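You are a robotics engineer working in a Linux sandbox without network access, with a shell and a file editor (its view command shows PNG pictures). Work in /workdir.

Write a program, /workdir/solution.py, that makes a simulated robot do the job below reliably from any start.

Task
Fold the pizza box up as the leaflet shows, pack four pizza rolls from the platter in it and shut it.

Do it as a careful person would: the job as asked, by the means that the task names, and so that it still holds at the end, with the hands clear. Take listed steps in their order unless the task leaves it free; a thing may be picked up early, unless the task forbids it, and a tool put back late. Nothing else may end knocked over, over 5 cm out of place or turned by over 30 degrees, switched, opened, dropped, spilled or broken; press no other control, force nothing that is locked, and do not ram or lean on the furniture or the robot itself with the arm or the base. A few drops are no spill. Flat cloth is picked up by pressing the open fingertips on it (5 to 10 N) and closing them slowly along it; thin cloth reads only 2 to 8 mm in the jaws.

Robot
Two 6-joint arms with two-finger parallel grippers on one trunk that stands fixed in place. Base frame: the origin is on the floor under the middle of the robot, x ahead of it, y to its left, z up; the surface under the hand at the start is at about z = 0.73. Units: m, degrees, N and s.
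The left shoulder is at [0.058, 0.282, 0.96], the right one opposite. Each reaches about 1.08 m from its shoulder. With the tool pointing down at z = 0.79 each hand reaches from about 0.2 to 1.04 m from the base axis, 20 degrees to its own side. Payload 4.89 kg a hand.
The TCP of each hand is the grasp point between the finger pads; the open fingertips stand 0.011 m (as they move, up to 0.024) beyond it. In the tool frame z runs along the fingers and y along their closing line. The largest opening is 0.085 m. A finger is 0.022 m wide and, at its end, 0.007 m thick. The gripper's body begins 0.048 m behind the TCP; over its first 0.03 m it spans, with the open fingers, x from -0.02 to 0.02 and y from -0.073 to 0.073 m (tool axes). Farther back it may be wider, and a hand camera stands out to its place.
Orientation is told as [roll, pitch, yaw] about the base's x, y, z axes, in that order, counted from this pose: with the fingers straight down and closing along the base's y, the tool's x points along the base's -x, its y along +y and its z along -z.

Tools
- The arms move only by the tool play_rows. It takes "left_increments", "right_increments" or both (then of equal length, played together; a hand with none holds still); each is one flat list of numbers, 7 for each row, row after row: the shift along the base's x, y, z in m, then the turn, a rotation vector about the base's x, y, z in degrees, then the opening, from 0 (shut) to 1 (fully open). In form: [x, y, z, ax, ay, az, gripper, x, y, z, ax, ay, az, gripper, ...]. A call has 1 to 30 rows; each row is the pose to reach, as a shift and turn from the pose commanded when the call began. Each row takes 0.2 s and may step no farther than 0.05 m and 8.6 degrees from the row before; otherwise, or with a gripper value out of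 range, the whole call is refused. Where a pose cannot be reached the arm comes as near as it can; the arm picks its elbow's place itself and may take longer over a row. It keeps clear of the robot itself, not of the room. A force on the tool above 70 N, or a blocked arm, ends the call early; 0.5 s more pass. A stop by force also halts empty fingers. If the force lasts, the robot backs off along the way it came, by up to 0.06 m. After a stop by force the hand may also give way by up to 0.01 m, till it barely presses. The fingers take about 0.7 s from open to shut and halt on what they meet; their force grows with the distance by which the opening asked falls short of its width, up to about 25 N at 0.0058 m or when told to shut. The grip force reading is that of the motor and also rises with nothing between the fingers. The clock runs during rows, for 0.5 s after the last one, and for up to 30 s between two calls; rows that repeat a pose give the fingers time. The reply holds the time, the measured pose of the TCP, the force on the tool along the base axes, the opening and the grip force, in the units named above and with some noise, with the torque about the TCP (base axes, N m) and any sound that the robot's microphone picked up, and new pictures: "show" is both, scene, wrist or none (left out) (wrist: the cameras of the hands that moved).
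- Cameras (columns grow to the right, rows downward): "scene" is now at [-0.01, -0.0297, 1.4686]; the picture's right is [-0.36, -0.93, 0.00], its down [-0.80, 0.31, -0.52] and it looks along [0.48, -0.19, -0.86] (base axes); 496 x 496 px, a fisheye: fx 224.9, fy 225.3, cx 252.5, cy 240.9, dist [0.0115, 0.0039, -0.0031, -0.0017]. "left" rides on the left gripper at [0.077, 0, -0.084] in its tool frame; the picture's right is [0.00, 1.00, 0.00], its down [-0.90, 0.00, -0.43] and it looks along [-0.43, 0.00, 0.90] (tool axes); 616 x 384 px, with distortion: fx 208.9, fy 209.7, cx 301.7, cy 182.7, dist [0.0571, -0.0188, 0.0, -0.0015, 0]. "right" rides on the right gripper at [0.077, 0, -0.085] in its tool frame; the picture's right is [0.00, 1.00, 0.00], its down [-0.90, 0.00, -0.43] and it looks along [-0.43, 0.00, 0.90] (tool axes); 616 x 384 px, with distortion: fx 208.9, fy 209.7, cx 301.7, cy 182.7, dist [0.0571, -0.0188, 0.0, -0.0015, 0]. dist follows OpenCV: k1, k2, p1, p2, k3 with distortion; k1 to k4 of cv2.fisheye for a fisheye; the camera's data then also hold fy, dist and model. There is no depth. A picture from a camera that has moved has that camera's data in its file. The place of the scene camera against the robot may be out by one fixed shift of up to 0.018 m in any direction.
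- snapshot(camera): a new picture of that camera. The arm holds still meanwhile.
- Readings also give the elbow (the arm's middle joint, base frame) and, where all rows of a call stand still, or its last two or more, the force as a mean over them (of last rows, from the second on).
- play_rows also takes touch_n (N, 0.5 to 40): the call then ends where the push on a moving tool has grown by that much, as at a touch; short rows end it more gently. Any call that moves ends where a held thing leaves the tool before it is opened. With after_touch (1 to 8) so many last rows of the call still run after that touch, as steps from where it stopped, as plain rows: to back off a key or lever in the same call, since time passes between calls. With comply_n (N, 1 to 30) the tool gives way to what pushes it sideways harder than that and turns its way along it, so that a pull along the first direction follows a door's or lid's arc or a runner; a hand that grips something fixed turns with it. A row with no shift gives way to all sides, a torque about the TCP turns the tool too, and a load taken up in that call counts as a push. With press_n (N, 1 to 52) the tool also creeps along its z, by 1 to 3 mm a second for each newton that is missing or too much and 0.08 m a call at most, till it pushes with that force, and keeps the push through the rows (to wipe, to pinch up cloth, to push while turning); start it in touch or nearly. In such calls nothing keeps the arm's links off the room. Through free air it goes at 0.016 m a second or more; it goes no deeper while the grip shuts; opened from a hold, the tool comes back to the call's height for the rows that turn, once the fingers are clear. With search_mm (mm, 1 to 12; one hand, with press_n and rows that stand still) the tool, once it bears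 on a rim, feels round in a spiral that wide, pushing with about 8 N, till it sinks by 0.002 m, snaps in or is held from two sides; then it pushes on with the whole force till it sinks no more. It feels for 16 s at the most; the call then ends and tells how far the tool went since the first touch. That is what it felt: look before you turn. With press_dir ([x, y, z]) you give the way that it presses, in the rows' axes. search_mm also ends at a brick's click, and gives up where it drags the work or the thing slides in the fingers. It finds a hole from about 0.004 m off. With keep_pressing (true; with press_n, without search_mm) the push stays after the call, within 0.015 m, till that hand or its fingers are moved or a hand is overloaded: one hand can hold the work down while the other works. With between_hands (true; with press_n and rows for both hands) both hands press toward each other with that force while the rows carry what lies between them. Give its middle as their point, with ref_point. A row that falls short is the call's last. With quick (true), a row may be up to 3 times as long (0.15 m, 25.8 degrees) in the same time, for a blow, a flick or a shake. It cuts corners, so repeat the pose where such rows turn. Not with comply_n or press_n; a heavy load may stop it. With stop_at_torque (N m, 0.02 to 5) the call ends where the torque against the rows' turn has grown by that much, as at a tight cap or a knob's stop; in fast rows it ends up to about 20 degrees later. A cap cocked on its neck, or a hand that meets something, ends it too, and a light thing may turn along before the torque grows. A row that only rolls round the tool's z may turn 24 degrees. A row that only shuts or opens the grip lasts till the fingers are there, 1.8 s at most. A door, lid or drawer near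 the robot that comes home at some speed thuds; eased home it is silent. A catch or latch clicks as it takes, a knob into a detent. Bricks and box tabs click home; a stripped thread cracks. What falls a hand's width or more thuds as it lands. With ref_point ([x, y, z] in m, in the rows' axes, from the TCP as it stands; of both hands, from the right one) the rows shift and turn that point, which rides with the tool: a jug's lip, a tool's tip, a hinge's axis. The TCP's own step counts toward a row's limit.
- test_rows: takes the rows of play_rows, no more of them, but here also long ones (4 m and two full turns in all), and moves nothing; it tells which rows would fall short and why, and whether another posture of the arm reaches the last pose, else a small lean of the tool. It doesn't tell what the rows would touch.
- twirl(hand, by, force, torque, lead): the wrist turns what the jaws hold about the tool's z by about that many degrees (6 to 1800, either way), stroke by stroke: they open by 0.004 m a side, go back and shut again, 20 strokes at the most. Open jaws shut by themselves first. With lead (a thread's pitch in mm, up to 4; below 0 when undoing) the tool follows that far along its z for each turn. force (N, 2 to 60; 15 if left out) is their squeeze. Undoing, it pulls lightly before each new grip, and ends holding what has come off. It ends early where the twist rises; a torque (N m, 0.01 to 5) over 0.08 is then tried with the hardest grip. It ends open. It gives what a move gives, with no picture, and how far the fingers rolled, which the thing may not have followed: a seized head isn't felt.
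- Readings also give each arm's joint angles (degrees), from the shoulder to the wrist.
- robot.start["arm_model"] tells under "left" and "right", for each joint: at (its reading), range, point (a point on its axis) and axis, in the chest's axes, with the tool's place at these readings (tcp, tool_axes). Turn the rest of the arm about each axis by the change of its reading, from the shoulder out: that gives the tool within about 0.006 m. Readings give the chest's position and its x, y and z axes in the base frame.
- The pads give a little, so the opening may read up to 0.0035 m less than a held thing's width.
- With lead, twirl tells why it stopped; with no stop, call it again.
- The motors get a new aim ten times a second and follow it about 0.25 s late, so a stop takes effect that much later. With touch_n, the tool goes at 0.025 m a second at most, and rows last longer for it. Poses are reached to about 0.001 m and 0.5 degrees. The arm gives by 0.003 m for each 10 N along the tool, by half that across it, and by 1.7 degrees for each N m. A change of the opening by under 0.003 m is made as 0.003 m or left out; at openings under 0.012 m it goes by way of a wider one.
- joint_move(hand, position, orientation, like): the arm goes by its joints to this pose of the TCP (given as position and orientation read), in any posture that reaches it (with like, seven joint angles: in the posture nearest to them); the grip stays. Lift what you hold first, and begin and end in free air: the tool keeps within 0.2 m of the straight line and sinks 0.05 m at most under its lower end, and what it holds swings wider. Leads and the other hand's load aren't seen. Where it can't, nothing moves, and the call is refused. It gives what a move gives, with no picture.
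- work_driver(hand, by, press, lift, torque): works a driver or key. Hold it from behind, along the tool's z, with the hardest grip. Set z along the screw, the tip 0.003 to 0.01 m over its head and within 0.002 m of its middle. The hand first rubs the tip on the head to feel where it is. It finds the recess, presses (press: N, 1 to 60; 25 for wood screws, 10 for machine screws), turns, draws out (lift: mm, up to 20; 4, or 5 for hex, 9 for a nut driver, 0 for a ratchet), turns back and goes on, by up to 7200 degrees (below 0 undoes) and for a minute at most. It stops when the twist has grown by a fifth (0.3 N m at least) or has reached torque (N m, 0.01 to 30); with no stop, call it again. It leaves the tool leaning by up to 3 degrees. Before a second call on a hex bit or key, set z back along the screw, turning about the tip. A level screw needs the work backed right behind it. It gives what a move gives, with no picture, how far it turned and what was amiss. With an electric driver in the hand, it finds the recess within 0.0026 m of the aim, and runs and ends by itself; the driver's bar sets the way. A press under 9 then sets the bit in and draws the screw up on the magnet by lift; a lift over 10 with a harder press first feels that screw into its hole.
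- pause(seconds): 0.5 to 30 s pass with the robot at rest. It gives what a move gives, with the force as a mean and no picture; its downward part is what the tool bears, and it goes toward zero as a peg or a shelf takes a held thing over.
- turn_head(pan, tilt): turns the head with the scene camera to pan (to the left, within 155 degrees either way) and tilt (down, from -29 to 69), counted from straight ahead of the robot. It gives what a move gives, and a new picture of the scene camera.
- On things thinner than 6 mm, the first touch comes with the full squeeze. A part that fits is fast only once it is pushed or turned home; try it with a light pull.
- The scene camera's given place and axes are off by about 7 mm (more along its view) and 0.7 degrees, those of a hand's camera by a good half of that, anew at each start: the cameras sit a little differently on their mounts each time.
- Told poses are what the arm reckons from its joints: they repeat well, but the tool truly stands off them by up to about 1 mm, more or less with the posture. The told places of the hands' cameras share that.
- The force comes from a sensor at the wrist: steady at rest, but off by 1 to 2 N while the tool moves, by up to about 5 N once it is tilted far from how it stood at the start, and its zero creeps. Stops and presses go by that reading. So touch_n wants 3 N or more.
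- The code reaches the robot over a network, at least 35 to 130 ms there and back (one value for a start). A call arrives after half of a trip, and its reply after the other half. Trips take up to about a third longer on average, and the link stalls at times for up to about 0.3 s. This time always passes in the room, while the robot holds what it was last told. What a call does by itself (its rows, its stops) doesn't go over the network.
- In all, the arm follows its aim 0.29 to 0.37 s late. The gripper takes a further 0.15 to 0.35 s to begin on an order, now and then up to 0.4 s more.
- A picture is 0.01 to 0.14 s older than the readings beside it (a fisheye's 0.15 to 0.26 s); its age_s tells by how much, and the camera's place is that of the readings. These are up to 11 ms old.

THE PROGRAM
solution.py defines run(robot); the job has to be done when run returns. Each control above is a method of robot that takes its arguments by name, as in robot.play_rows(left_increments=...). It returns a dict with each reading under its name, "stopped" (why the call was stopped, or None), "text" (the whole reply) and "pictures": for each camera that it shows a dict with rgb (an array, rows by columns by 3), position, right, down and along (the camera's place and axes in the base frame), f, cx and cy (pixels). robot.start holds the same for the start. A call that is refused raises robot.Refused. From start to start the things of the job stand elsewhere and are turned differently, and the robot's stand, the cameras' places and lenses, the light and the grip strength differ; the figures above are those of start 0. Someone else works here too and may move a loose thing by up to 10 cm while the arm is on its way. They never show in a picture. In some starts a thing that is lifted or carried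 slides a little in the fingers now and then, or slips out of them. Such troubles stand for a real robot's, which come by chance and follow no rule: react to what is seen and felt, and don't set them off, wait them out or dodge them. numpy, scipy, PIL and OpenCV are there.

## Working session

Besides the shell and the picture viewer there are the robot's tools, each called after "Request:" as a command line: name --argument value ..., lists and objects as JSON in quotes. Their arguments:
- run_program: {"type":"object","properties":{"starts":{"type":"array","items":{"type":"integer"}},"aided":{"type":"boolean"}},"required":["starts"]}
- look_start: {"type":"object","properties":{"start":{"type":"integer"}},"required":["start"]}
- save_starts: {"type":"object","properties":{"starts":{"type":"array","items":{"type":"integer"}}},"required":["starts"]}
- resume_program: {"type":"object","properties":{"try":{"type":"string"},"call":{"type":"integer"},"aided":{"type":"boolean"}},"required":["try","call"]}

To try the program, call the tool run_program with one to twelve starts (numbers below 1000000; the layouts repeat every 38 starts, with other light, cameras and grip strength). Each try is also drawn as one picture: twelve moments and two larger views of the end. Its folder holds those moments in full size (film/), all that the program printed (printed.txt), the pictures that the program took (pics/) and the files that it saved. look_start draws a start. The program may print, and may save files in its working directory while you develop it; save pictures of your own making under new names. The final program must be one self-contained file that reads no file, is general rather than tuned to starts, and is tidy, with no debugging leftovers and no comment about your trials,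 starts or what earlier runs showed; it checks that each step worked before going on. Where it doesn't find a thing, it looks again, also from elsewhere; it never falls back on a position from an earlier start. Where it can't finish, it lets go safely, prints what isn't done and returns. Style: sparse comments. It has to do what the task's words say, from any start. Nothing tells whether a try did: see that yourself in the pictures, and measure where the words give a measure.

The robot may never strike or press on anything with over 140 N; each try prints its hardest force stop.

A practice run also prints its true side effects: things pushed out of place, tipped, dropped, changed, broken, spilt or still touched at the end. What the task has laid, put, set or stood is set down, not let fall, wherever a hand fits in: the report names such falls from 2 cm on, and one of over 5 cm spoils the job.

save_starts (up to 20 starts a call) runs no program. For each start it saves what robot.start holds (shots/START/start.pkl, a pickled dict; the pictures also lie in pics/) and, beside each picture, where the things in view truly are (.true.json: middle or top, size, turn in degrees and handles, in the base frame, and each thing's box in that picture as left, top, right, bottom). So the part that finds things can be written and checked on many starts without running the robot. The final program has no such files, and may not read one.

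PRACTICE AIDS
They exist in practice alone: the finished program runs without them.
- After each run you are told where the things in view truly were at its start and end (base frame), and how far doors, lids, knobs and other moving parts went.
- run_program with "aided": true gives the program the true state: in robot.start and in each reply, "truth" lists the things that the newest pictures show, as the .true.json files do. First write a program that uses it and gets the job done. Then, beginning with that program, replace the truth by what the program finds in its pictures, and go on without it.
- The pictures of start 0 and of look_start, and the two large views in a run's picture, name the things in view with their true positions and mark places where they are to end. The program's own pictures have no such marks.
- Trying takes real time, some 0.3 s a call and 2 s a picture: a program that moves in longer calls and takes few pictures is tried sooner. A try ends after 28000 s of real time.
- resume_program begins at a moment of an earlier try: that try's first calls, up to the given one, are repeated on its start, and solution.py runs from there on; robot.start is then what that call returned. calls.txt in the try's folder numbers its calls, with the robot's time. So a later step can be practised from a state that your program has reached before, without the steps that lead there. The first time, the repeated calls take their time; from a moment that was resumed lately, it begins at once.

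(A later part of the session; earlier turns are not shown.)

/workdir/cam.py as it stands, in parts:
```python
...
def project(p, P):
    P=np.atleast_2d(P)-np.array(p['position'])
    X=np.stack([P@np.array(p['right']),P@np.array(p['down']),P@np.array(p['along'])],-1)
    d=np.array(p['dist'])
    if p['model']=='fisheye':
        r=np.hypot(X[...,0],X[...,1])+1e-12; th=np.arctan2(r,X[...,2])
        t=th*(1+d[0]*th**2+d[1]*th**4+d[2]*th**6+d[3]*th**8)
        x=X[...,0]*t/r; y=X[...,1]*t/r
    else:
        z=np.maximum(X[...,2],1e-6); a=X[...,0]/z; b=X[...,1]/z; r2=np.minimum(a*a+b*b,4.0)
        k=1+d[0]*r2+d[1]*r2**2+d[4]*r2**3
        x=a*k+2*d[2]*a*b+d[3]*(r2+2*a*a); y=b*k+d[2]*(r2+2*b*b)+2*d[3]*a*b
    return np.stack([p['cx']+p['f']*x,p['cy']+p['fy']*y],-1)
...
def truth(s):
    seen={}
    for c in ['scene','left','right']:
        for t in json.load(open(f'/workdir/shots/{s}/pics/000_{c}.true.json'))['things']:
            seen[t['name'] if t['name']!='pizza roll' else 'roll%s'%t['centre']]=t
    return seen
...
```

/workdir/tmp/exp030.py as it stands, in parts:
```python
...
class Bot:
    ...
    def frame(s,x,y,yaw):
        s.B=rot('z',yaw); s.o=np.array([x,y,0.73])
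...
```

View /workdir/tmp/b.png

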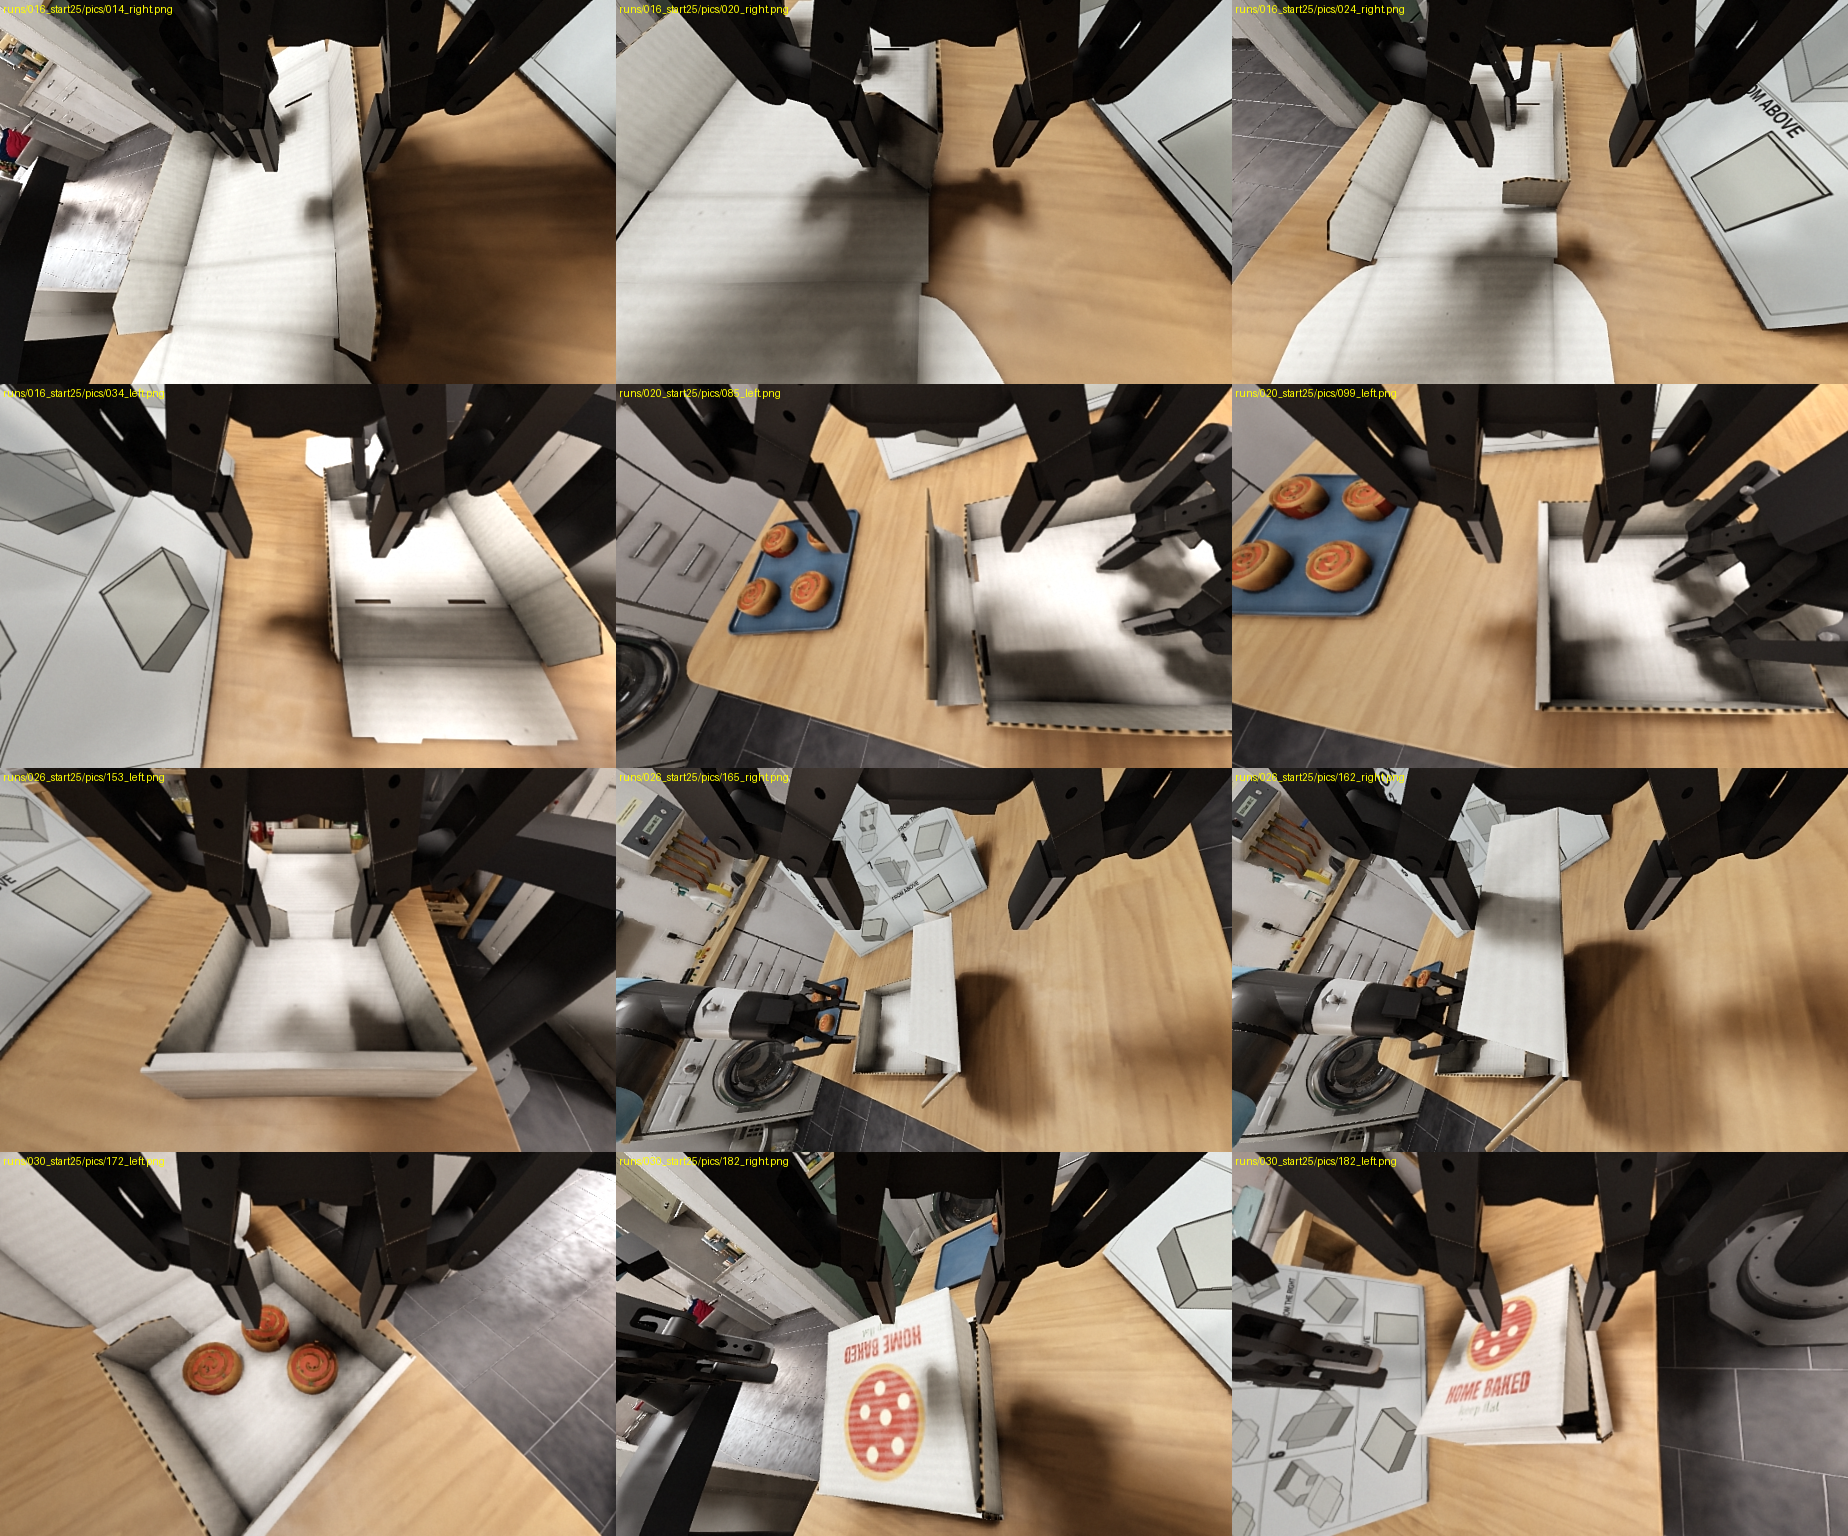

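```bash
mkdir -p /workdir/src && cd /workdir && cat > src/a_model.py <<'E'
"""Fold a flat pizza box as its leaflet shows, pack four pizza rolls into it and shut it.

The box frame lies on the table under the middle of the base, with y toward the lid. The left hand
works on the front half of the box and the right hand on the back half; one holds while the other folds.
"""
import itertools

import cv2
import numpy as np
from scipy.spatial.transform import Rotation

LEFT, RIGHT = 'left', 'right'
TABLE = 0.73
CARD = 0.003
HALF_X, HALF_Y = 0.0865, 0.0915
WALL = 0.051
EAR_Y = 0.088
LID_X, LID_LENGTH = 0.082, 0.173
LID_END = HALF_Y + WALL + LID_LENGTH
WING, FLAP = 0.042, 0.0425
FRONT_END = 0.1995
ROLL_RADIUS, ROLL_FOOT, ROLL_HEIGHT = 0.027, 0.004, 0.022
X, Y, Z = np.eye(3)


class Setback(Exception):
    """A step did not work out, but may be tried again."""


def sin(degrees):
    return np.sin(np.radians(degrees))


def cos(degrees):
    return np.cos(np.radians(degrees))


def wrap(degrees):
    return (degrees + 180) % 360 - 180


def unit(v):
    return v / (np.linalg.norm(v, axis=-1, keepdims=True) + 1e-12)


def turn(axis, degrees):
    return Rotation.from_rotvec(np.multiply.outer(np.radians(degrees), axis)).as_matrix()


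def grid(*axes):
    return np.stack(np.meshgrid(*axes, indexing='ij'), -1).reshape(-1, len(axes))


def span(reach, step):
    count = int(round(reach / step))
    return np.arange(-count, count + 1) * step


def place(pose, points):
    """Box-frame points in the base frame, for one pose (x, y, yaw) or an array of them."""
    pose, points = np.asarray(pose, float), np.asarray(points, float)
    x, y, yaw = (pose[..., i].reshape(pose.shape[:-1] + (1,) * (points.ndim - 1)) for i in range(3))
    c, s = cos(yaw), sin(yaw)
    u, v, w = points[..., 0], points[..., 1], points[..., 2]
    return np.stack(np.broadcast_arrays(x + c * u - s * v, y + s * u + c * v, TABLE + w), -1)


# ---------------------------------------------------------------- the box

class Panel:
    """A convex piece of card, given where it lies in the flat blank."""

    def __init__(self, parent, hinge, outward, outline):
        self.parent = parent
        self.pivot = np.array([*np.multiply(outward, hinge), CARD / 2])
        self.axis = np.cross([*outward, 0.0], Z)
        outline = np.array(outline, np.float32)
        corners = outline[cv2.convexHull(outline, returnPoints=False)[:, 0]].astype(float)
        self.corners = np.c_[corners, np.zeros(len(corners))]
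        sides = np.roll(self.corners, -1, 0) - self.corners
        normals = np.cross(unit(sides), Z)
        self.normals = np.vstack([normals, Z, -Z])
        self.offsets = np.r_[(normals * self.corners).sum(1), CARD, 0.0]
        self.beyond = self.corners + sides / 2 + normals * 0.001 + Z * CARD / 2
        self.white = np.ones(len(self.normals), bool)
        counts = (np.linalg.norm(sides, axis=1) / 0.006).astype(int)
        side = np.repeat(np.arange(len(sides)), counts)
        along = np.concatenate([(np.arange(n) + 1.0) / (n + 1) for n in counts])
        self.rim = self.corners[side] + sides[side] * along[:, None]
        self.rim_normals = normals[side]

    def holds(self, points):
        return (points @ self.normals.T <= self.offsets).all(1)


def lay_out_blank():
    def band(near, far, near_half, far_half=None):
        return [(s * half, y) for s in (-1, 1) for half, y in ((near_half, near), (far_half or near_half, far))]

    def mirrored(points, sx, sy=1):
        return [(sx * x, sy * y) for x, y in points]

    panels = {
        'base': Panel(None, 0, (0, 1), band(-HALF_Y, HALF_Y, HALF_X)),
        'front': Panel('base', HALF_Y, (0, -1), band(-HALF_Y, -0.1427, HALF_X)),
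        'top': Panel('front', 0.1427, (0, -1), band(-0.1427, -0.1495, HALF_X)),
        'inner': Panel('top', 0.1495, (0, -1), band(-0.1495, -FRONT_END, 0.083, 0.081)),
        'back': Panel('base', HALF_Y, (0, 1), band(HALF_Y, HALF_Y + WALL, HALF_X)),
        'lid': Panel('back', HALF_Y + WALL, (0, 1), band(HALF_Y + WALL, LID_END, LID_X)),
        'flap': Panel('lid', LID_END, (0, 1), band(LID_END, LID_END + FLAP, 0.076, 0.066)),
    }
    side = [(HALF_X, -EAR_Y), (HALF_X + WALL, -EAR_Y), (HALF_X + WALL, EAR_Y), (HALF_X, EAR_Y)]
    ear = [(0.0895, EAR_Y), (0.136, EAR_Y), (0.136, 0.1315), (0.128, 0.1465), (0.0895, 0.1465)]
    wing = [(LID_X, 0.147), (0.094, 0.153), (0.110, 0.168), (0.124, 0.193), (0.124, 0.293), (LID_X, 0.309)]
    tab = [(0.03, -FRONT_END), (0.063, -FRONT_END), (0.062, -0.2025), (0.031, -0.2025)]
    for sx in (-1, 1):
        panels['side', sx] = Panel('base', HALF_X, (sx, 0), mirrored(side, sx))
        panels['wing', sx] = Panel('lid', LID_X, (sx, 0), mirrored(wing, sx))
        panels['tab', sx] = Panel('inner', FRONT_END, (0, -1), mirrored(tab, sx))
        for sy in (-1, 1):
            panels['ear', sx, sy] = Panel(('side', sx), EAR_Y, (0, sy), mirrored(ear, sx, sy))
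    for panel in panels.values():
        panel.white[:-2] = np.any([other.holds(panel.beyond) for other in panels.values()], 0)
    return panels


PANELS = lay_out_blank()
SIDES = [('side', sx) for sx in (-1, 1)]
WINGS = [('wing', sx) for sx in (-1, 1)]
EARS = [('ear', sx, sy) for sx in (-1, 1) for sy in (-1, 1)]


def carried_by(name):
    """The panel and all that hangs on it."""
    return [name] + [n for child, panel in PANELS.items() if panel.parent == name for n in carried_by(child)]


class Box:
    """Pose (x, y, yaw) of the base and the fold angle of each panel."""

    def __init__(self, pose, angles=None):
        self.pose = np.array(pose, float)
        self.angles = dict(angles or dict.fromkeys(PANELS, 0.0))

    def changed(self, angles):
        return Box(self.pose, {**self.angles, **angles})

    def frames(self):
        """Rotation and shift that take each panel from the flat blank to the base frame."""
        frames = {'base': (turn(Z, self.pose[2]), np.array([*self.pose[:2], TABLE]))}
        for name, panel in PANELS.items():
            if panel.parent:
                rotation, shift = frames[panel.parent]
                folded = rotation @ turn(panel.axis, self.angles[name])
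                frames[name] = folded, shift + (rotation - folded) @ panel.pivot
        return frames

    def point(self, name, point):
        """Box-frame place of a point of the flat blank that rides on a panel."""
        rotation, shift = Box((0, 0, 0), self.angles).frames()[name]
        return np.asarray(point, float) @ rotation.T + shift - Z * TABLE


def cast(frames, origin, rays):
    """Distance to the card along each ray, and whether a white face rather than a cut edge is hit."""
    depth, white = np.full(len(rays), np.inf), np.zeros(len(rays), bool)
    for name, (rotation, shift) in frames.items():
        panel = PANELS[name]
        normals = panel.normals @ rotation.T
        slope = normals @ rays.T + 1e-12
        reach = (panel.offsets + normals @ (shift - origin))[:, None] / slope
        entries = np.where(slope < 0, reach, -np.inf)
        entry = entries.max(0)
        hit = (entry > 0) & (entry < depth) & (entry < np.where(slope > 0, reach, np.inf).min(0))
        depth[hit], white[hit] = entry[hit], panel.white[entries[:, hit].argmax(0)]
    return depth, white

E
cat > src/b_vision.py <<'E'

# ---------------------------------------------------------------- seeing

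class View:
    """A picture with its camera; mount is the camera's error of place (m) and turn (degrees)."""

    def __init__(self, name, picture, mount):
        self.name, self.picture, self.mount = name, picture, mount
        self.rgb = cv2.GaussianBlur(picture['rgb'].astype(np.float32), (0, 0), 0.6)
        high, low = self.rgb.max(2), self.rgb.min(2)
        level = np.percentile(high, 95)
        dark = (high < 0.24 * level).astype(np.uint8)
        dark = cv2.morphologyEx(dark, cv2.MORPH_OPEN, np.ones((5, 5), np.uint8))
        self.hidden = cv2.dilate(dark, np.ones((7, 7), np.uint8)) > 0
        self.whiteness = np.where(self.hidden, np.nan, low / (high + 0.17 * level)).astype(np.float32)

    def camera(self):
        axes = np.array([self.picture[k] for k in ('right', 'down', 'along')], float).T
        return np.array(self.picture['position']) + axes @ self.mount[:3], axes @ turn(self.mount[3:], 1.0)

    def project(self, points):
        origin, axes = self.camera()
        x, y, z = np.moveaxis((points - origin) @ axes, -1, 0)
        k = self.picture['dist']
        if self.picture['model'] == 'fisheye':
            radius = np.hypot(x, y) + 1e-12
            angle = np.arctan2(radius, z)
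            a = angle * angle
            scale = angle * (1 + a * (k[0] + a * (k[1] + a * (k[2] + a * k[3])))) / radius
            x, y = x * scale, y * scale
        else:
            z = np.maximum(z, 1e-4)
            x, y = x / z, y / z
            r = np.minimum(x * x + y * y, 3.6)
            scale = 1 + r * (k[0] + r * (k[1] + r * k[4]))
            x, y = (x * scale + 2 * k[2] * x * y + k[3] * (r + 2 * x * x),
                    y * scale + 2 * k[3] * x * y + k[2] * (r + 2 * y * y))
        pixels = np.stack([self.picture['cx'] + self.picture['f'] * x, self.picture['cy'] + self.picture['fy'] * y], -1)
        return np.clip(pixels, -1e4, 1e4)

    def sample(self, pixels, image=None):
        """Image values at a 2-d array of pixels; nan outside the picture."""
        image = self.whiteness if image is None else image
        if not pixels.size:
            return np.zeros(pixels.shape[:-1] + image.shape[2:], np.float32)
        return cv2.remap(image, pixels.astype(np.float32), None, cv2.INTER_LINEAR, borderValue=(np.nan,) * 4)


class Outline:
    """The points of a box at which a view should show a white face ending."""

    def __init__(self, view, box, names=PANELS):
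        self.view = view
        frames = box.frames()
        origin, _ = view.camera()
        self.names = list(names)
        local, world, tangents, outward, owner = [], [], [], [], []
        for index, name in enumerate(self.names):
            panel, (rotation, shift) = PANELS[name], frames[name]
            rim = panel.rim + Z * CARD * (((origin - shift) @ rotation)[2] > CARD / 2)
            local.append(rim)
            world.append(rim @ rotation.T + shift)
            tangents.append(np.cross(Z, panel.rim_normals) @ rotation.T)
            outward.append(panel.rim_normals @ rotation.T)
            owner.append(np.full(len(rim), index))
        local, world, tangents, outward, owner = map(np.concatenate, (local, world, tangents, outward, owner))
        distance = np.linalg.norm(world - origin, axis=1)
        rays = (world - origin) / distance[:, None]
        across = unit(np.cross(rays, tangents))
        across *= np.sign((across * outward).sum(1, keepdims=True))
        offsets = np.array([-2.2, -0.2, 0.5, 1.5, 6.0])[:, None, None] / view.picture['f']
        depth, white = cast(frames, origin, (rays + offsets * across).reshape(-1, 3))
        depth, white = depth.reshape(5, -1), white.reshape(5, -1)
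        keep = white[0] & white[1] & (depth[1] > distance - 0.005) & ~white[2] & ~white[3]
        self.local, self.owner, self.world = local[keep], owner[keep], world[keep]
        self.across, self.free = across[keep], ~white[4][keep]
        self.pixels = view.project(self.world)
        along = unit(view.project(self.world + tangents[keep] * 1e-4) - self.pixels)
        self.normals = along[:, ::-1] * [1, -1]
        beside = view.project(self.world + self.across * 1e-4) - self.pixels
        self.normals *= np.sign((self.normals * beside).sum(1, keepdims=True))

    def moved(self, frames):
        """How far, in pixels along the normals, the points lie elsewhere with these frames."""
        rotations = np.array([frames[name][0] for name in self.names])[self.owner]
        shifts = np.array([frames[name][1] for name in self.names])[self.owner]
        world = np.einsum('nij,nj->ni', rotations, self.local) + shifts
        return ((self.view.project(world) - self.pixels) * self.normals).sum(1)

    def match(self, reach):
        """Offset to the best step from white within reach pixels; nan where there is none."""
        steps = span(reach + 2.0, 0.5)
        pixels = self.pixels[:, None] + steps[:, None] * self.normals[:, None]
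        beside = 1.2 * self.normals[:, None, ::-1] * [1, -1]
        profile = sum(self.view.sample(pixels + s * beside) for s in (-1, 0, 1)) / 3
        self.seen = np.isfinite(profile[:, np.abs(steps) <= 2]).all(1)
        drop = np.nan_to_num(profile[:, :-6] - profile[:, 6:] + profile[:, 1:-5] - profile[:, 5:-1]) / 2
        steps = steps[3:-3]
        before, middle, after = drop[:, :-2], drop[:, 1:-1], drop[:, 2:]
        peaks = (middle >= before) & (middle > after) & (middle > 0.07) & (profile[:, :-8] > 0.42)
        merit = np.where(peaks, np.minimum(middle, 0.2) * (1 - 0.5 * np.abs(steps[1:-1]) / reach), 0)
        best = (np.arange(len(drop)), merit.argmax(1))
        fine = 0.25 * (before - after)[best] / np.minimum((before - 2 * middle + after)[best], -1e-6)
        return np.where(self.seen & (merit[best] > 0), steps[1:-1][best[1]] + fine, np.nan)


def agreement(views, box, names=PANELS, tolerance=1.2):
    """How many outline points of the named panels are confirmed, and how many are in sight."""
    found = seen = 0
    for view in views:
        outline = Outline(view, box, names)
        found += np.sum(np.abs(outline.match(tolerance + 1)) < tolerance)
        seen += outline.seen.sum()
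    return int(found), int(seen)


def fit(views, box, free=(), reaches=(10, 6, 4, 2.5, 2), moves=True, mounts=()):
    """The box with its pose, its free angles and the given camera mounts adjusted to the edges seen."""
    free = list(free)
    start = np.concatenate([box.pose, [box.angles[name] for name in free], *mounts])
    steps = np.array([1e-4, 1e-4, 0.05] + [0.1] * len(free) + ([1e-4] * 3 + [0.03] * 3) * len(mounts))
    doubt = np.array(([0.01, 0.01, 3.0] if moves else [1e-4, 1e-4, 0.03]) + [6.0] * len(free)
                     + ([0.002] * 3 + [0.2] * 3) * len(mounts))
    start[3 + len(free):] = 0
    values = np.concatenate([start[:3 + len(free)], *mounts])

    def apply(v):
        for i, mount in enumerate(mounts):
            mount[:] = v[3 + len(free) + 6 * i:][:6]
        return Box(v[:3], {**box.angles, **dict(zip(free, v[3:]))})

    for reach in reaches:
        outlines = [Outline(view, apply(values)) for view in views]
        offsets = np.concatenate([outline.match(reach) for outline in outlines])
        columns = []
        for change in np.diag(steps):
            frames = apply(values + change).frames()
            columns.append(np.concatenate([outline.moved(frames) for outline in outlines]))
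        good = np.isfinite(offsets)
        slopes, offsets = (np.array(columns).T / steps)[good], offsets[good]
        change = np.zeros(len(values))
        for scale in np.geomspace(reach, max(0.5, reach / 6), 6):
            weights = 0.5 / (1 + ((offsets - slopes @ change) / scale) ** 2) ** 2
            normal = slopes.T @ (slopes * weights[:, None]) + np.diag(doubt ** -2)
            change = np.linalg.solve(normal, slopes.T @ (weights * offsets) + (start - values) / doubt ** 2)
        values = values + change
    return apply(values)


def sweep(views, box, poses, width):
    """Contrast of the box's silhouette, taken width (m) to either side, at each of many poses."""
    total = np.zeros(len(poses))
    for view in views:
        outline = Outline(view, box)
        chosen = np.flatnonzero(outline.free)
        chosen = chosen[::len(chosen) // 70 + 1]
        rotation = turn(Z, box.pose[2])
        points = (outline.world[chosen] - place(box.pose, [0, 0, 0])) @ rotation
        across = outline.across[chosen] @ rotation * width
        for part in np.array_split(np.arange(len(poses)), len(poses) // 4000 + 1):
            inside, outside = (view.sample(view.project(place(poses[part], points + s * across))) for s in (-1, 1))
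            contrast = np.clip(inside - outside, -0.2, 0.2) - 0.05 - 0.5 * np.maximum(0, 0.55 - inside)
            total[part] += np.nansum(contrast, 1)
    return total


def search(views, box, reach, yaw_reach):
    """The best pose for the box within reach (m) and yaw_reach (degrees) of where it is supposed."""
    poses = box.pose + grid(span(reach, 0.02), span(reach, 0.02), span(yaw_reach, 8))
    scores = sweep(views, box, poses, 0.014)
    results = []
    for _ in range(4):
        pose = poses[scores.argmax()]
        near = pose + grid(span(0.018, 0.006), span(0.018, 0.006), span(8, 2))
        near_scores = sweep(views, Box(pose, box.angles), near, 0.006)
        results.append((near_scores.max(), near[near_scores.argmax()]))
        alike = (np.abs(poses[:, :2] - pose[:2]).max(1) < 0.03) & (np.abs(wrap(poses[:, 2] - pose[2])) < 12)
        scores[alike] = -np.inf
    return Box(max(results, key=lambda result: result[0])[1], box.angles)


def scan(views, box, ranges, names):
    """The box with those fold angles, out of the given ranges, that best explain the named panels."""
    def merit(candidate):
        found, seen = agreement(views, candidate, names, tolerance=2.5)
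        return found - 0.35 * seen

    candidates = (box.changed(dict(zip(ranges, angles))) for angles in itertools.product(*ranges.values()))
    return max(candidates, key=merit)

E
cat > dev.py <<'E'
# dev helpers: loads the src parts as one module
import glob, numpy as np, cv2, json, pickle
from PIL import Image
src=''.join(open(f).read() for f in sorted(glob.glob('/workdir/src/[a-y]_*.py')))
exec(compile(src,'src','exec'))
np.set_printoptions(precision=4,suppress=True,linewidth=200)
import cam
def overlay(view,box,scale=2,reach=3):
    im=cv2.resize(view.picture['rgb'],None,fx=scale,fy=scale,interpolation=cv2.INTER_CUBIC)
    o=Outline(view,box); m=o.match(reach)
    for p,d,s in zip(o.pixels,m,o.seen):
        c=(0,200,0) if abs(d)<1.2 else (255,0,0) if s else (80,80,255)
        cv2.circle(im,tuple(int(x) for x in ((p+.5)*scale-.5)*16),int(16*1.3),c,-1,cv2.LINE_AA,4)
    return im if view.name=='scene' else im[::-1,::-1]
def sheet(ims,cols,path='tmp/a.png'):
    w=max(m.shape[1] for m in ims); h=max(m.shape[0] for m in ims)
    W=np.zeros((h*((len(ims)+cols-1)//cols),w*cols,3),np.uint8)
    for i,m in enumerate(ims): W[h*(i//cols):,w*(i%cols):][:m.shape[0],:m.shape[1]]=m
    Image.fromarray(W).save(path)
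def truepose(T):
    b=T['pizza box']; yaw=b['yaw']
    K={'back wall':(0,.0915),'front wall':(0,-.0915),'left side':(-.0865,0),'right side':(.0865,0),'lid':(0,.1425),'lid flap':(0,.3155)}
    A=[(0,0)];Bq=[b['centre'][:2]]
    for k,v in K.items():
        if 'pizza box '+k in T and abs(T['pizza box '+k]['pivot'][2]-.7315)<.002: A.append(v); Bq.append(T['pizza box '+k]['pivot'][:2])
    A=np.array(A,float);Bq=np.array(Bq)
    if len(A)>2:
        a=(A-A.mean(0))@[1,1j]; c=(Bq-Bq.mean(0))@[1,1j]; y2=np.degrees(np.angle((c*a.conj()).sum()))
        yaw+=np.clip(wrap(y2-yaw),-.5,.5)
    o=(Bq-A@turn(Z,yaw)[:2,:2].T).mean(0)
    return np.array([o[0],o[1],yaw])
E
cat > t1.py <<'E'
from dev import *
import time
for s in range(38):
    st=cam.start(s); tp=truepose(cam.truth(s))
    V={k:View(k,p,np.zeros(6)) for k,p in st['pictures'].items()}
    t=time.time()
    b=search(list(V.values()),Box((0.64,0.02,0)),0.44,176); t1=time.time()-t
    f=fit([V['left'],V['right']],b,mounts=[V['left'].mount,V['right'].mount]); t2=time.time()-t-t1
    d=lambda b:np.r_[(b.pose[:2]-tp[:2])*1000,wrap(b.pose[2]-tp[2])].round(1)
    print(s,d(b),d(f),[agreement([v],f) for v in V.values()],(V['left'].mount*[1000,1000,1000,1,1,1]).round(1),(V['right'].mount*[1000,1000,1000,1,1,1]).round(1),'%.1f %.1f'%(t1,t2))
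E
python3 t1.py
```

```text
0 [11.  12.3  0.4] [-4.2  3.5  0.1] [(136, 267), (227, 236), (102, 109)] [-1.6  0.2  0.3  0.1  0.   0. ] [ 2.   0.5 -0.4 -0.1  0.1  0.1] 4.0 0.1
1 [3.  2.3 0. ] [ 1.5 -0.6  0.1] [(121, 262), (138, 141), (213, 242)] [-2.5  2.3 -5.1 -0.1 -0.4 -0.3] [ 2.6 -0.1  0.7 -0.   0.1  0.1] 4.1 0.1
2 [-2.4  0.9 -0.5] [-2.6  0.  -0.3] [(39, 242), (231, 234), (147, 152)] [-0.   0.5 -2.6 -0.1 -0.3 -0.2] [ 0.  -0.   1.7  0.  -0.   0.1] 3.8 0.1
3 [ 2.1  1.  -0.3] [-2.9 -0.1  0.1] [(60, 205), (215, 236), (109, 115)] [ 0.6  0.4 -0.8 -0.1 -0.1 -0.1] [-0.6 -0.6  1.6 -0.1 -0.1  0.1] 3.0 0.1
4 [ 2.8 -1.3 -0. ] [2.7 2.  0. ] [(42, 260), (252, 256), (89, 91)] [-0.9  1.7  1.   0.   0.1 -0.1] [ 0.8  0.5 -5.5 -0.1  0.1  0. ] 2.9 0.1
5 [-3.1  3.6  0.4] [ 0.  -3.  -0.1] [(21, 262), (257, 274), (185, 203)] [ 0.9  3.4 -5.3 -0.2 -0.3  0. ] [-0.7 -1.  -0.1  0.2  0.  -0.2] 2.8 0.1
6 [ 1.8  2.2 -1.1] [ 1.8  1.7 -0.5] [(71, 233), (258, 263), (131, 137)] [-1.6  2.3  0.6 -0.1  0.  -0.1] [ 1.6 -2.1 -0.8  0.2  0.2 -0.1] 2.7 0.1
7 [-1.6 -4.  -0.6] [-2.8 -1.5 -0.2] [(58, 270), (235, 237), (116, 131)] [ 2.  -0.1  2.3  0.1  0.4 -0. ] [-2.1 -2.   2.1  0.1 -0.3  0. ] 2.7 0.1
8 [1.4 0.6 0.4] [-3.  -5.2  0.2] [(23, 242), (170, 178), (133, 141)] [-2.   1.  -1.4 -0.1 -0.2 -0.1] [ 2.2 -1.1  1.9 -0.1 -0.   0.1] 3.0 0.1
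9 [ 6.7  0.6 -1. ] [ 2.7 -1.5 -0.1] [(127, 263), (232, 255), (111, 114)] [ 0.2 -0.3  2.2  0.2  0.2  0.1] [-0.1  0.7 -2.7 -0.1  0.1 -0.1] 2.7 0.1
10 [-1.7 -1.4 -0.4] [-5.   0.3 -0.2] [(99, 267), (237, 251), (107, 112)] [-1.3 -1.1 -1.4  0.2 -0.1 -0.1] [ 1.2  0.7  2.6 -0.1  0.1  0.2] 2.8 0.1
11 [-3.6  3.6 -0.1] [-5.2  0.7  0.4] [(115, 261), (254, 257), (70, 79)] [ 0.6  1.7  0.1 -0.1  0.  -0.1] [-0.5 -1.6 -0.1  0.   0.1  0. ] 2.7 0.1
12 [-7.  -3.4  0.7] [-5.1 -4.8  0. ] [(10, 220), (243, 250), (191, 201)] [-0.2  3.4 -2.8 -0.2 -0.1 -0.1] [ 0.2 -3.   1.6  0.2  0.2 -0.1] 2.7 0.1
13 [ 1.7 -0.6 -1. ] [-4.3 -3.1 -0.2] [(135, 268), (209, 224), (121, 137)] [ 0.5 -0.5 -0.2 -0.  -0.   0. ] [-0.4 -0.2  2.2 -0.   0.   0. ] 2.9 0.1
14 [-2.4 -0.   0.4] [-3.1 -0.9  0.3] [(74, 227), (169, 173), (143, 147)] [-1.3  0.  -2.5 -0.1 -0.3  0. ] [ 1.3 -1.   4.6 -0.1 -0.1 -0. ] 2.9 0.1
15 [ 4.   1.8 -0.8] [-3.1  2.  -0.2] [(20, 261), (242, 260), (151, 153)] [-0.6  1.2  2.5  0.1  0.2 -0.1] [ 0.6 -4.   4.   0.2  0.2  0. ] 3.2 0.1
16 [ 4.   1.3 -0.4] [ 0.9 -3.6 -0.1] [(84, 271), (237, 239), (105, 116)] [ 0.7 -0.6 -0.  -0.  -0.   0.1] [-0.5  0.1  1.3 -0.  -0.  -0. ] 2.8 0.1
17 [-4.9 -1.3 -0.3] [-2.1 -0.1  0.5] [(223, 262), (239, 244), (152, 168)] [-0.4  1.4  1.6 -0.   0.1 -0.1] [ 0.3  1.1 -7.   0.1  0.1  0. ] 2.7 0.1
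18 [2.  1.2 1.2] [ 1.1 -2.6 -0.2] [(130, 198), (153, 156), (101, 113)] [-0.7 -0.3 -2.6 -0.  -0.4 -0. ] [ 0.9  0.6  2.  -0.1 -0.  -0. ] 2.9 0.1
19 [-7.1  2.1  0.7] [-6.8  0.7  0.4] [(63, 271), (229, 233), (137, 159)] [-1.8 -0.3 -3.6  0.1 -0.5 -0.2] [ 1.9  1.4  1.3 -0.2  0.1  0.2] 2.8 0.1
20 [ 1.4 -3.  -0.9] [-1.5 -1.4  0.1] [(36, 215), (232, 237), (113, 119)] [ 1.1  1.   1.5  0.   0.3 -0.1] [-1.2 -2.2  1.2  0.1 -0.1  0. ] 3.3 0.1
21 [-4.8  0.7  1.5] [-3.7 -2.1  0.1] [(45, 261), (207, 217), (125, 135)] [-1.   0.6 -3.  -0.2 -0.4 -0.2] [ 1.2 -1.   3.8 -0.1  0.1  0.1] 2.9 0.1
22 [-3.2 -3.6  0.9] [-1.1 -1.3  0. ] [(65, 262), (265, 282), (192, 227)] [-1.4 -0.8 -1.3  0.1 -0.1  0.1] [1.3 0.7 1.3 0.  0.2 0.1] 3.1 0.1
23 [4.2 5.3 0.1] [-1.8 -0.3 -0.3] [(121, 244), (206, 212), (76, 77)] [-1.6 -0.3 -3.9 -0.  -0.4 -0.1] [ 1.8  1.3  2.4 -0.1  0.1  0.1] 2.8 0.1
24 [-0.1 -0.6  0.5] [3.7 1.3 0.1] [(68, 197), (120, 128), (110, 120)] [-1.7  0.7 -0.9 -0.  -0.2 -0.1] [ 1.7 -0.8  0.9  0.   0.   0. ] 2.7 0.1
25 [ 2.9 -3.4  0.2] [ 1.7 -0.7  0.2] [(80, 262), (235, 238), (109, 122)] [-1.9  1.9  1.1 -0.   0.  -0.1] [ 1.8 -1.7 -1.5  0.2  0.1 -0. ] 2.8 0.1
26 [-3.4  2.7  1.4] [-4.3  2.5  0.1] [(9, 271), (205, 214), (150, 152)] [-1.1  0.8 -0.7 -0.1 -0.2 -0.2] [ 1.1 -0.1 -0.8  0.   0.1  0.1] 2.7 0.1
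27 [ 5.6 -1.2  1.5] [-0.3 -2.3  0.2] [(18, 270), (194, 199), (126, 131)] [-1.   2.5  0.4 -0.1  0.1 -0.1] [ 1.  -3.1  1.4  0.2  0.  -0.1] 2.7 0.1
28 [1.1 1.  0.5] [-1.7  1.6  0.3] [(18, 244), (246, 248), (92, 106)] [ 0.1 -0.   1.2  0.   0.1  0. ] [-0.1  0.1 -1.1  0.   0.1  0. ] 2.9 0.1
29 [-1.  -0.7  0.4] [-2.9  1.6  0.1] [(32, 244), (224, 244), (91, 101)] [ 0.1 -1.1  0.3  0.1  0.   0. ] [-0.2  2.4 -3.  -0.1  0.   0.1] 2.8 0.1
30 [-1.1  4.1 -0.5] [-1.2  0.1 -0.2] [(31, 199), (190, 196), (108, 120)] [ 0.1 -1.8 -0.4  0.1 -0.1  0.1] [ 0.1  2.3 -0.8 -0.2  0.1  0.1] 2.8 0.1
31 [-0.6  3.8  0.5] [-1.8  1.9  0.3] [(194, 195), (169, 174), (84, 90)] [-3.4 -1.3 -1.9  0.2 -0.2  0. ] [ 3.5  1.7  1.2 -0.2  0.1  0.2] 2.7 0.1
32 [ 0.7 -0.4  0.4] [-1.  -1.   0.6] [(77, 205), (122, 124), (144, 151)] [-0.   0.1  4.3  0.1  0.4  0. ] [ 0.  -2.  -0.   0.1 -0.  -0.1] 2.9 0.1
33 [3.1 1.6 0.6] [0.  0.3 0.1] [(124, 261), (248, 265), (114, 121)] [-1.8  1.  -2.6 -0.1 -0.4 -0. ] [ 1.9 -0.5  1.9  0.1  0.1  0. ] 2.9 0.1
34 [6.  0.4 0.3] [ 2.7 -0.4  0.3] [(77, 260), (266, 276), (202, 212)] [-0.3 -0.7 -1.4  0.  -0.   0.1] [ 0.3  2.2 -1.6 -0.   0.2  0. ] 3.0 0.1
35 [-0.  -3.1  0.2] [-5.6 -2.2 -0. ] [(52, 237), (211, 217), (113, 126)] [-3.1 -1.1  1.4  0.2  0.   0.1] [ 3.  -2.7  7.1  0.   0.1 -0. ] 2.9 0.1
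36 [2.1 4.1 0.6] [-1.8 -2.   0.4] [(145, 262), (171, 180), (132, 139)] [-1.5  1.   2.   0.1  0.1 -0. ] [ 1.7 -1.5 -0.6  0.   0.1 -0. ] 2.8 0.1
37 [ 5.8 -3.4 -0.4] [-3.6 -0.  -0.4] [(14, 271), (219, 227), (76, 77)] [-1.9  0.8  0.3  0.1  0.1  0. ] [ 1.8 -1.6  2.3  0.1  0.2  0. ] 3.0 0.1
```

```bash
cd /workdir && cat > t2.py <<'E'
from dev import *
from collections import defaultdict
res=defaultdict(list); acc=0; cnt=0
gx,gy=np.meshgrid(np.arange(-.15,.15,.0004),np.arange(.37,-.215,-.0004))
G=np.stack([gx,gy,0*gx+CARD],-1)
for s in range(38):
    st=cam.start(s); tp=truepose(cam.truth(s))
    V={k:View(k,p,np.zeros(6)) for k,p in st['pictures'].items() if k!='scene'}
    f=fit(list(V.values()),Box(tp),mounts=[V['left'].mount,V['right'].mount],reaches=(12,8,6,4,3,2,2))
    for v in V.values():
        o=Outline(v,f); m=o.match(4)
        org,_=v.camera()
        for loc,ow,d,w,n,px in zip(o.local,o.owner,m,o.world,o.normals,o.pixels):
            if not np.isfinite(d): continue
            name=o.names[ow]; p=PANELS[name]; i=np.argmin(np.linalg.norm(p.rim[:,:2]-loc[:2],axis=1))
            nw=turn(Z,f.pose[2])@p.rim_normals[i]
            k=(v.project(w+nw*.001)-px)@n
            if k>0.45: res[name,i].append((d/k,k))
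        a=v.sample(v.project(place(f.pose,G)),np.where(v.hidden[...,None],np.nan,v.rgb).astype(np.float32))
        wt=np.isfinite(a[...,:1])/np.linalg.norm(place(f.pose,G)-org,axis=-1,keepdims=True)**6
        acc=acc+np.nan_to_num(a)*wt; cnt=cnt+wt
for name,p in PANELS.items():
    out=[]
    for i in range(len(p.rim)):
        if len(res[name,i])>5: out.append('(%.0f,%.0f)%+.1f'%(*p.rim[i,:2]*1000,np.median([x[0] for x in res[name,i]])))
    print(name,' '.join(out[::1 if len(out)<22 else 2]))
im=(acc/cnt).clip(0,255).astype(np.uint8).copy()
for p in PANELS.values():
    q=np.c_[(p.corners[:,0]+.15)/.0004,(.37-p.corners[:,1])/.0004]
    cv2.polylines(im,[np.int32(q*16)],True,(0,0,255),1,cv2.LINE_AA,4)
Image.fromarray(im).rotate(90,expand=True).save('tmp/a.png')
E
python3 t2.py
```

```text
base 
front 
top (-86,-146)-2.7 (86,-146)-2.8
inner (-83,-155)+0.9 (-82,-166)+0.9 (-82,-177)+0.5 (-81,-188)+0.5 (-75,-199)-0.3 (-64,-199)+1.5 (-23,-199)-0.1 (-12,-199)-0.2 (0,-199)-0.1 (12,-199)-0.1 (23,-199)-0.1 (64,-199)+1.6 (75,-199)-0.2 (81,-188)+0.1 (82,-177)+0.4 (82,-166)+0.6 (83,-155)+0.7
back (-86,137)-1.1 (-86,131)-1.1 (-86,125)-1.0 (-86,120)-1.0 (-86,114)-1.1 (-86,108)-1.1 (-86,103)-1.2 (-86,97)-1.3 (86,97)-0.7 (86,103)-0.6 (86,108)-0.6 (86,114)-0.6 (86,120)-0.6 (86,125)-0.6 (86,131)-0.6 (86,137)-0.6
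lid (76,315)+0.1 (-76,315)+0.5 (-82,310)+0.8 (82,310)+1.3
flap (75,321)+1.1 (72,331)+0.8 (70,342)+0.3 (67,353)-0.1 (54,358)-0.0 (42,358)-0.0 (30,358)-0.0 (18,358)+0.0 (6,358)+0.0 (-6,358)-0.0 (-18,358)-0.0 (-30,358)-0.0 (-42,358)-0.0 (-54,358)-0.0 (-67,353)-0.1 (-70,342)+0.2 (-72,331)+0.6 (-75,321)+1.0
('side', -1) (-138,82)-0.2 (-138,70)-0.0 (-138,59)+0.1 (-138,47)+0.1 (-138,35)+0.0 (-138,23)-0.0 (-138,12)+0.1 (-138,0)+0.1 (-138,-12)+0.2 (-138,-23)+0.1 (-138,-35)+0.2 (-138,-47)+0.2 (-138,-59)+0.2 (-138,-70)+0.2 (-138,-82)+0.2
('wing', -1) (-87,307)+0.0 (-98,303)-0.1 (-108,299)-0.2 (-119,295)-0.5 (-124,281)+0.7 (-124,269)+0.7 (-124,258)+0.8 (-124,246)+0.8 (-124,234)+0.8 (-124,222)+0.8 (-124,211)+0.9 (-124,199)+0.8 (-118,183)-0.1 (-113,173)-0.3 (-102,160)+0.9 (-90,151)-0.0
('tab', -1) (-57,-203)-0.2 (-52,-203)-0.1 (-46,-203)-0.1 (-41,-203)-0.1 (-36,-203)-0.3
('ear', -1, -1) (-136,-93)-0.1 (-136,-99)-0.3 (-136,-104)-0.2 (-136,-110)-0.2 (-136,-115)-0.2 (-136,-121)-0.1 (-136,-126)-0.4 (-133,-137)-1.7 (-131,-142)-1.4 (-123,-147)+2.2 (-117,-147)+2.4 (-112,-147)+2.4 (-106,-147)+2.5 (-101,-147)+2.4 (-95,-147)+2.4
('ear', -1, 1) (-95,147)+0.1 (-106,147)+0.5 (-117,147)+0.5 (-131,142)-2.1 (-136,126)-0.8 (-136,115)-0.6 (-136,104)-0.5 (-136,93)-0.4 (-90,100)-0.6 (-90,111)-0.6 (-90,123)-0.6 (-90,135)-0.5
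('side', 1) (138,-82)+0.0 (138,-70)+0.1 (138,-59)+0.1 (138,-47)+0.1 (138,-35)+0.1 (138,-23)+0.1 (138,-12)+0.1 (138,0)+0.1 (138,12)+0.1 (138,23)+0.1 (138,35)+0.1 (138,47)+0.1 (138,59)+0.1 (138,70)+0.1 (138,82)+0.1
('wing', 1) (86,149)-0.1 (98,157)+1.5 (106,164)+0.7 (116,178)+0.4 (121,188)+0.1 (124,205)+1.2 (124,217)+1.1 (124,228)+1.2 (124,240)+1.2 (124,252)+1.1 (124,264)+1.1 (124,275)+1.1 (124,287)+1.1 (113,297)-0.5 (103,301)-0.3 (93,305)-0.1
('tab', 1) (36,-203)-0.2 (41,-203)-0.2 (46,-203)-0.1 (52,-203)-0.2 (57,-203)-0.1
('ear', 1, -1) (95,-147)+2.5 (101,-147)+2.7 (106,-147)+2.7 (112,-147)+2.5 (117,-147)+2.4 (123,-147)+2.2 (131,-142)-1.6 (133,-137)-1.7 (136,-126)-0.6 (136,-121)-0.4 (136,-115)-0.3 (136,-110)-0.3 (136,-104)-0.3 (136,-99)-0.4 (136,-93)-0.2
('ear', 1, 1) (136,93)-0.1 (136,104)-0.3 (136,115)-0.2 (136,126)-0.7 (131,142)-2.2 (117,147)+0.2 (106,147)+0.3 (95,147)+0.2 (90,135)-0.4 (90,123)-0.5 (90,111)-0.5 (90,100)-0.5
```

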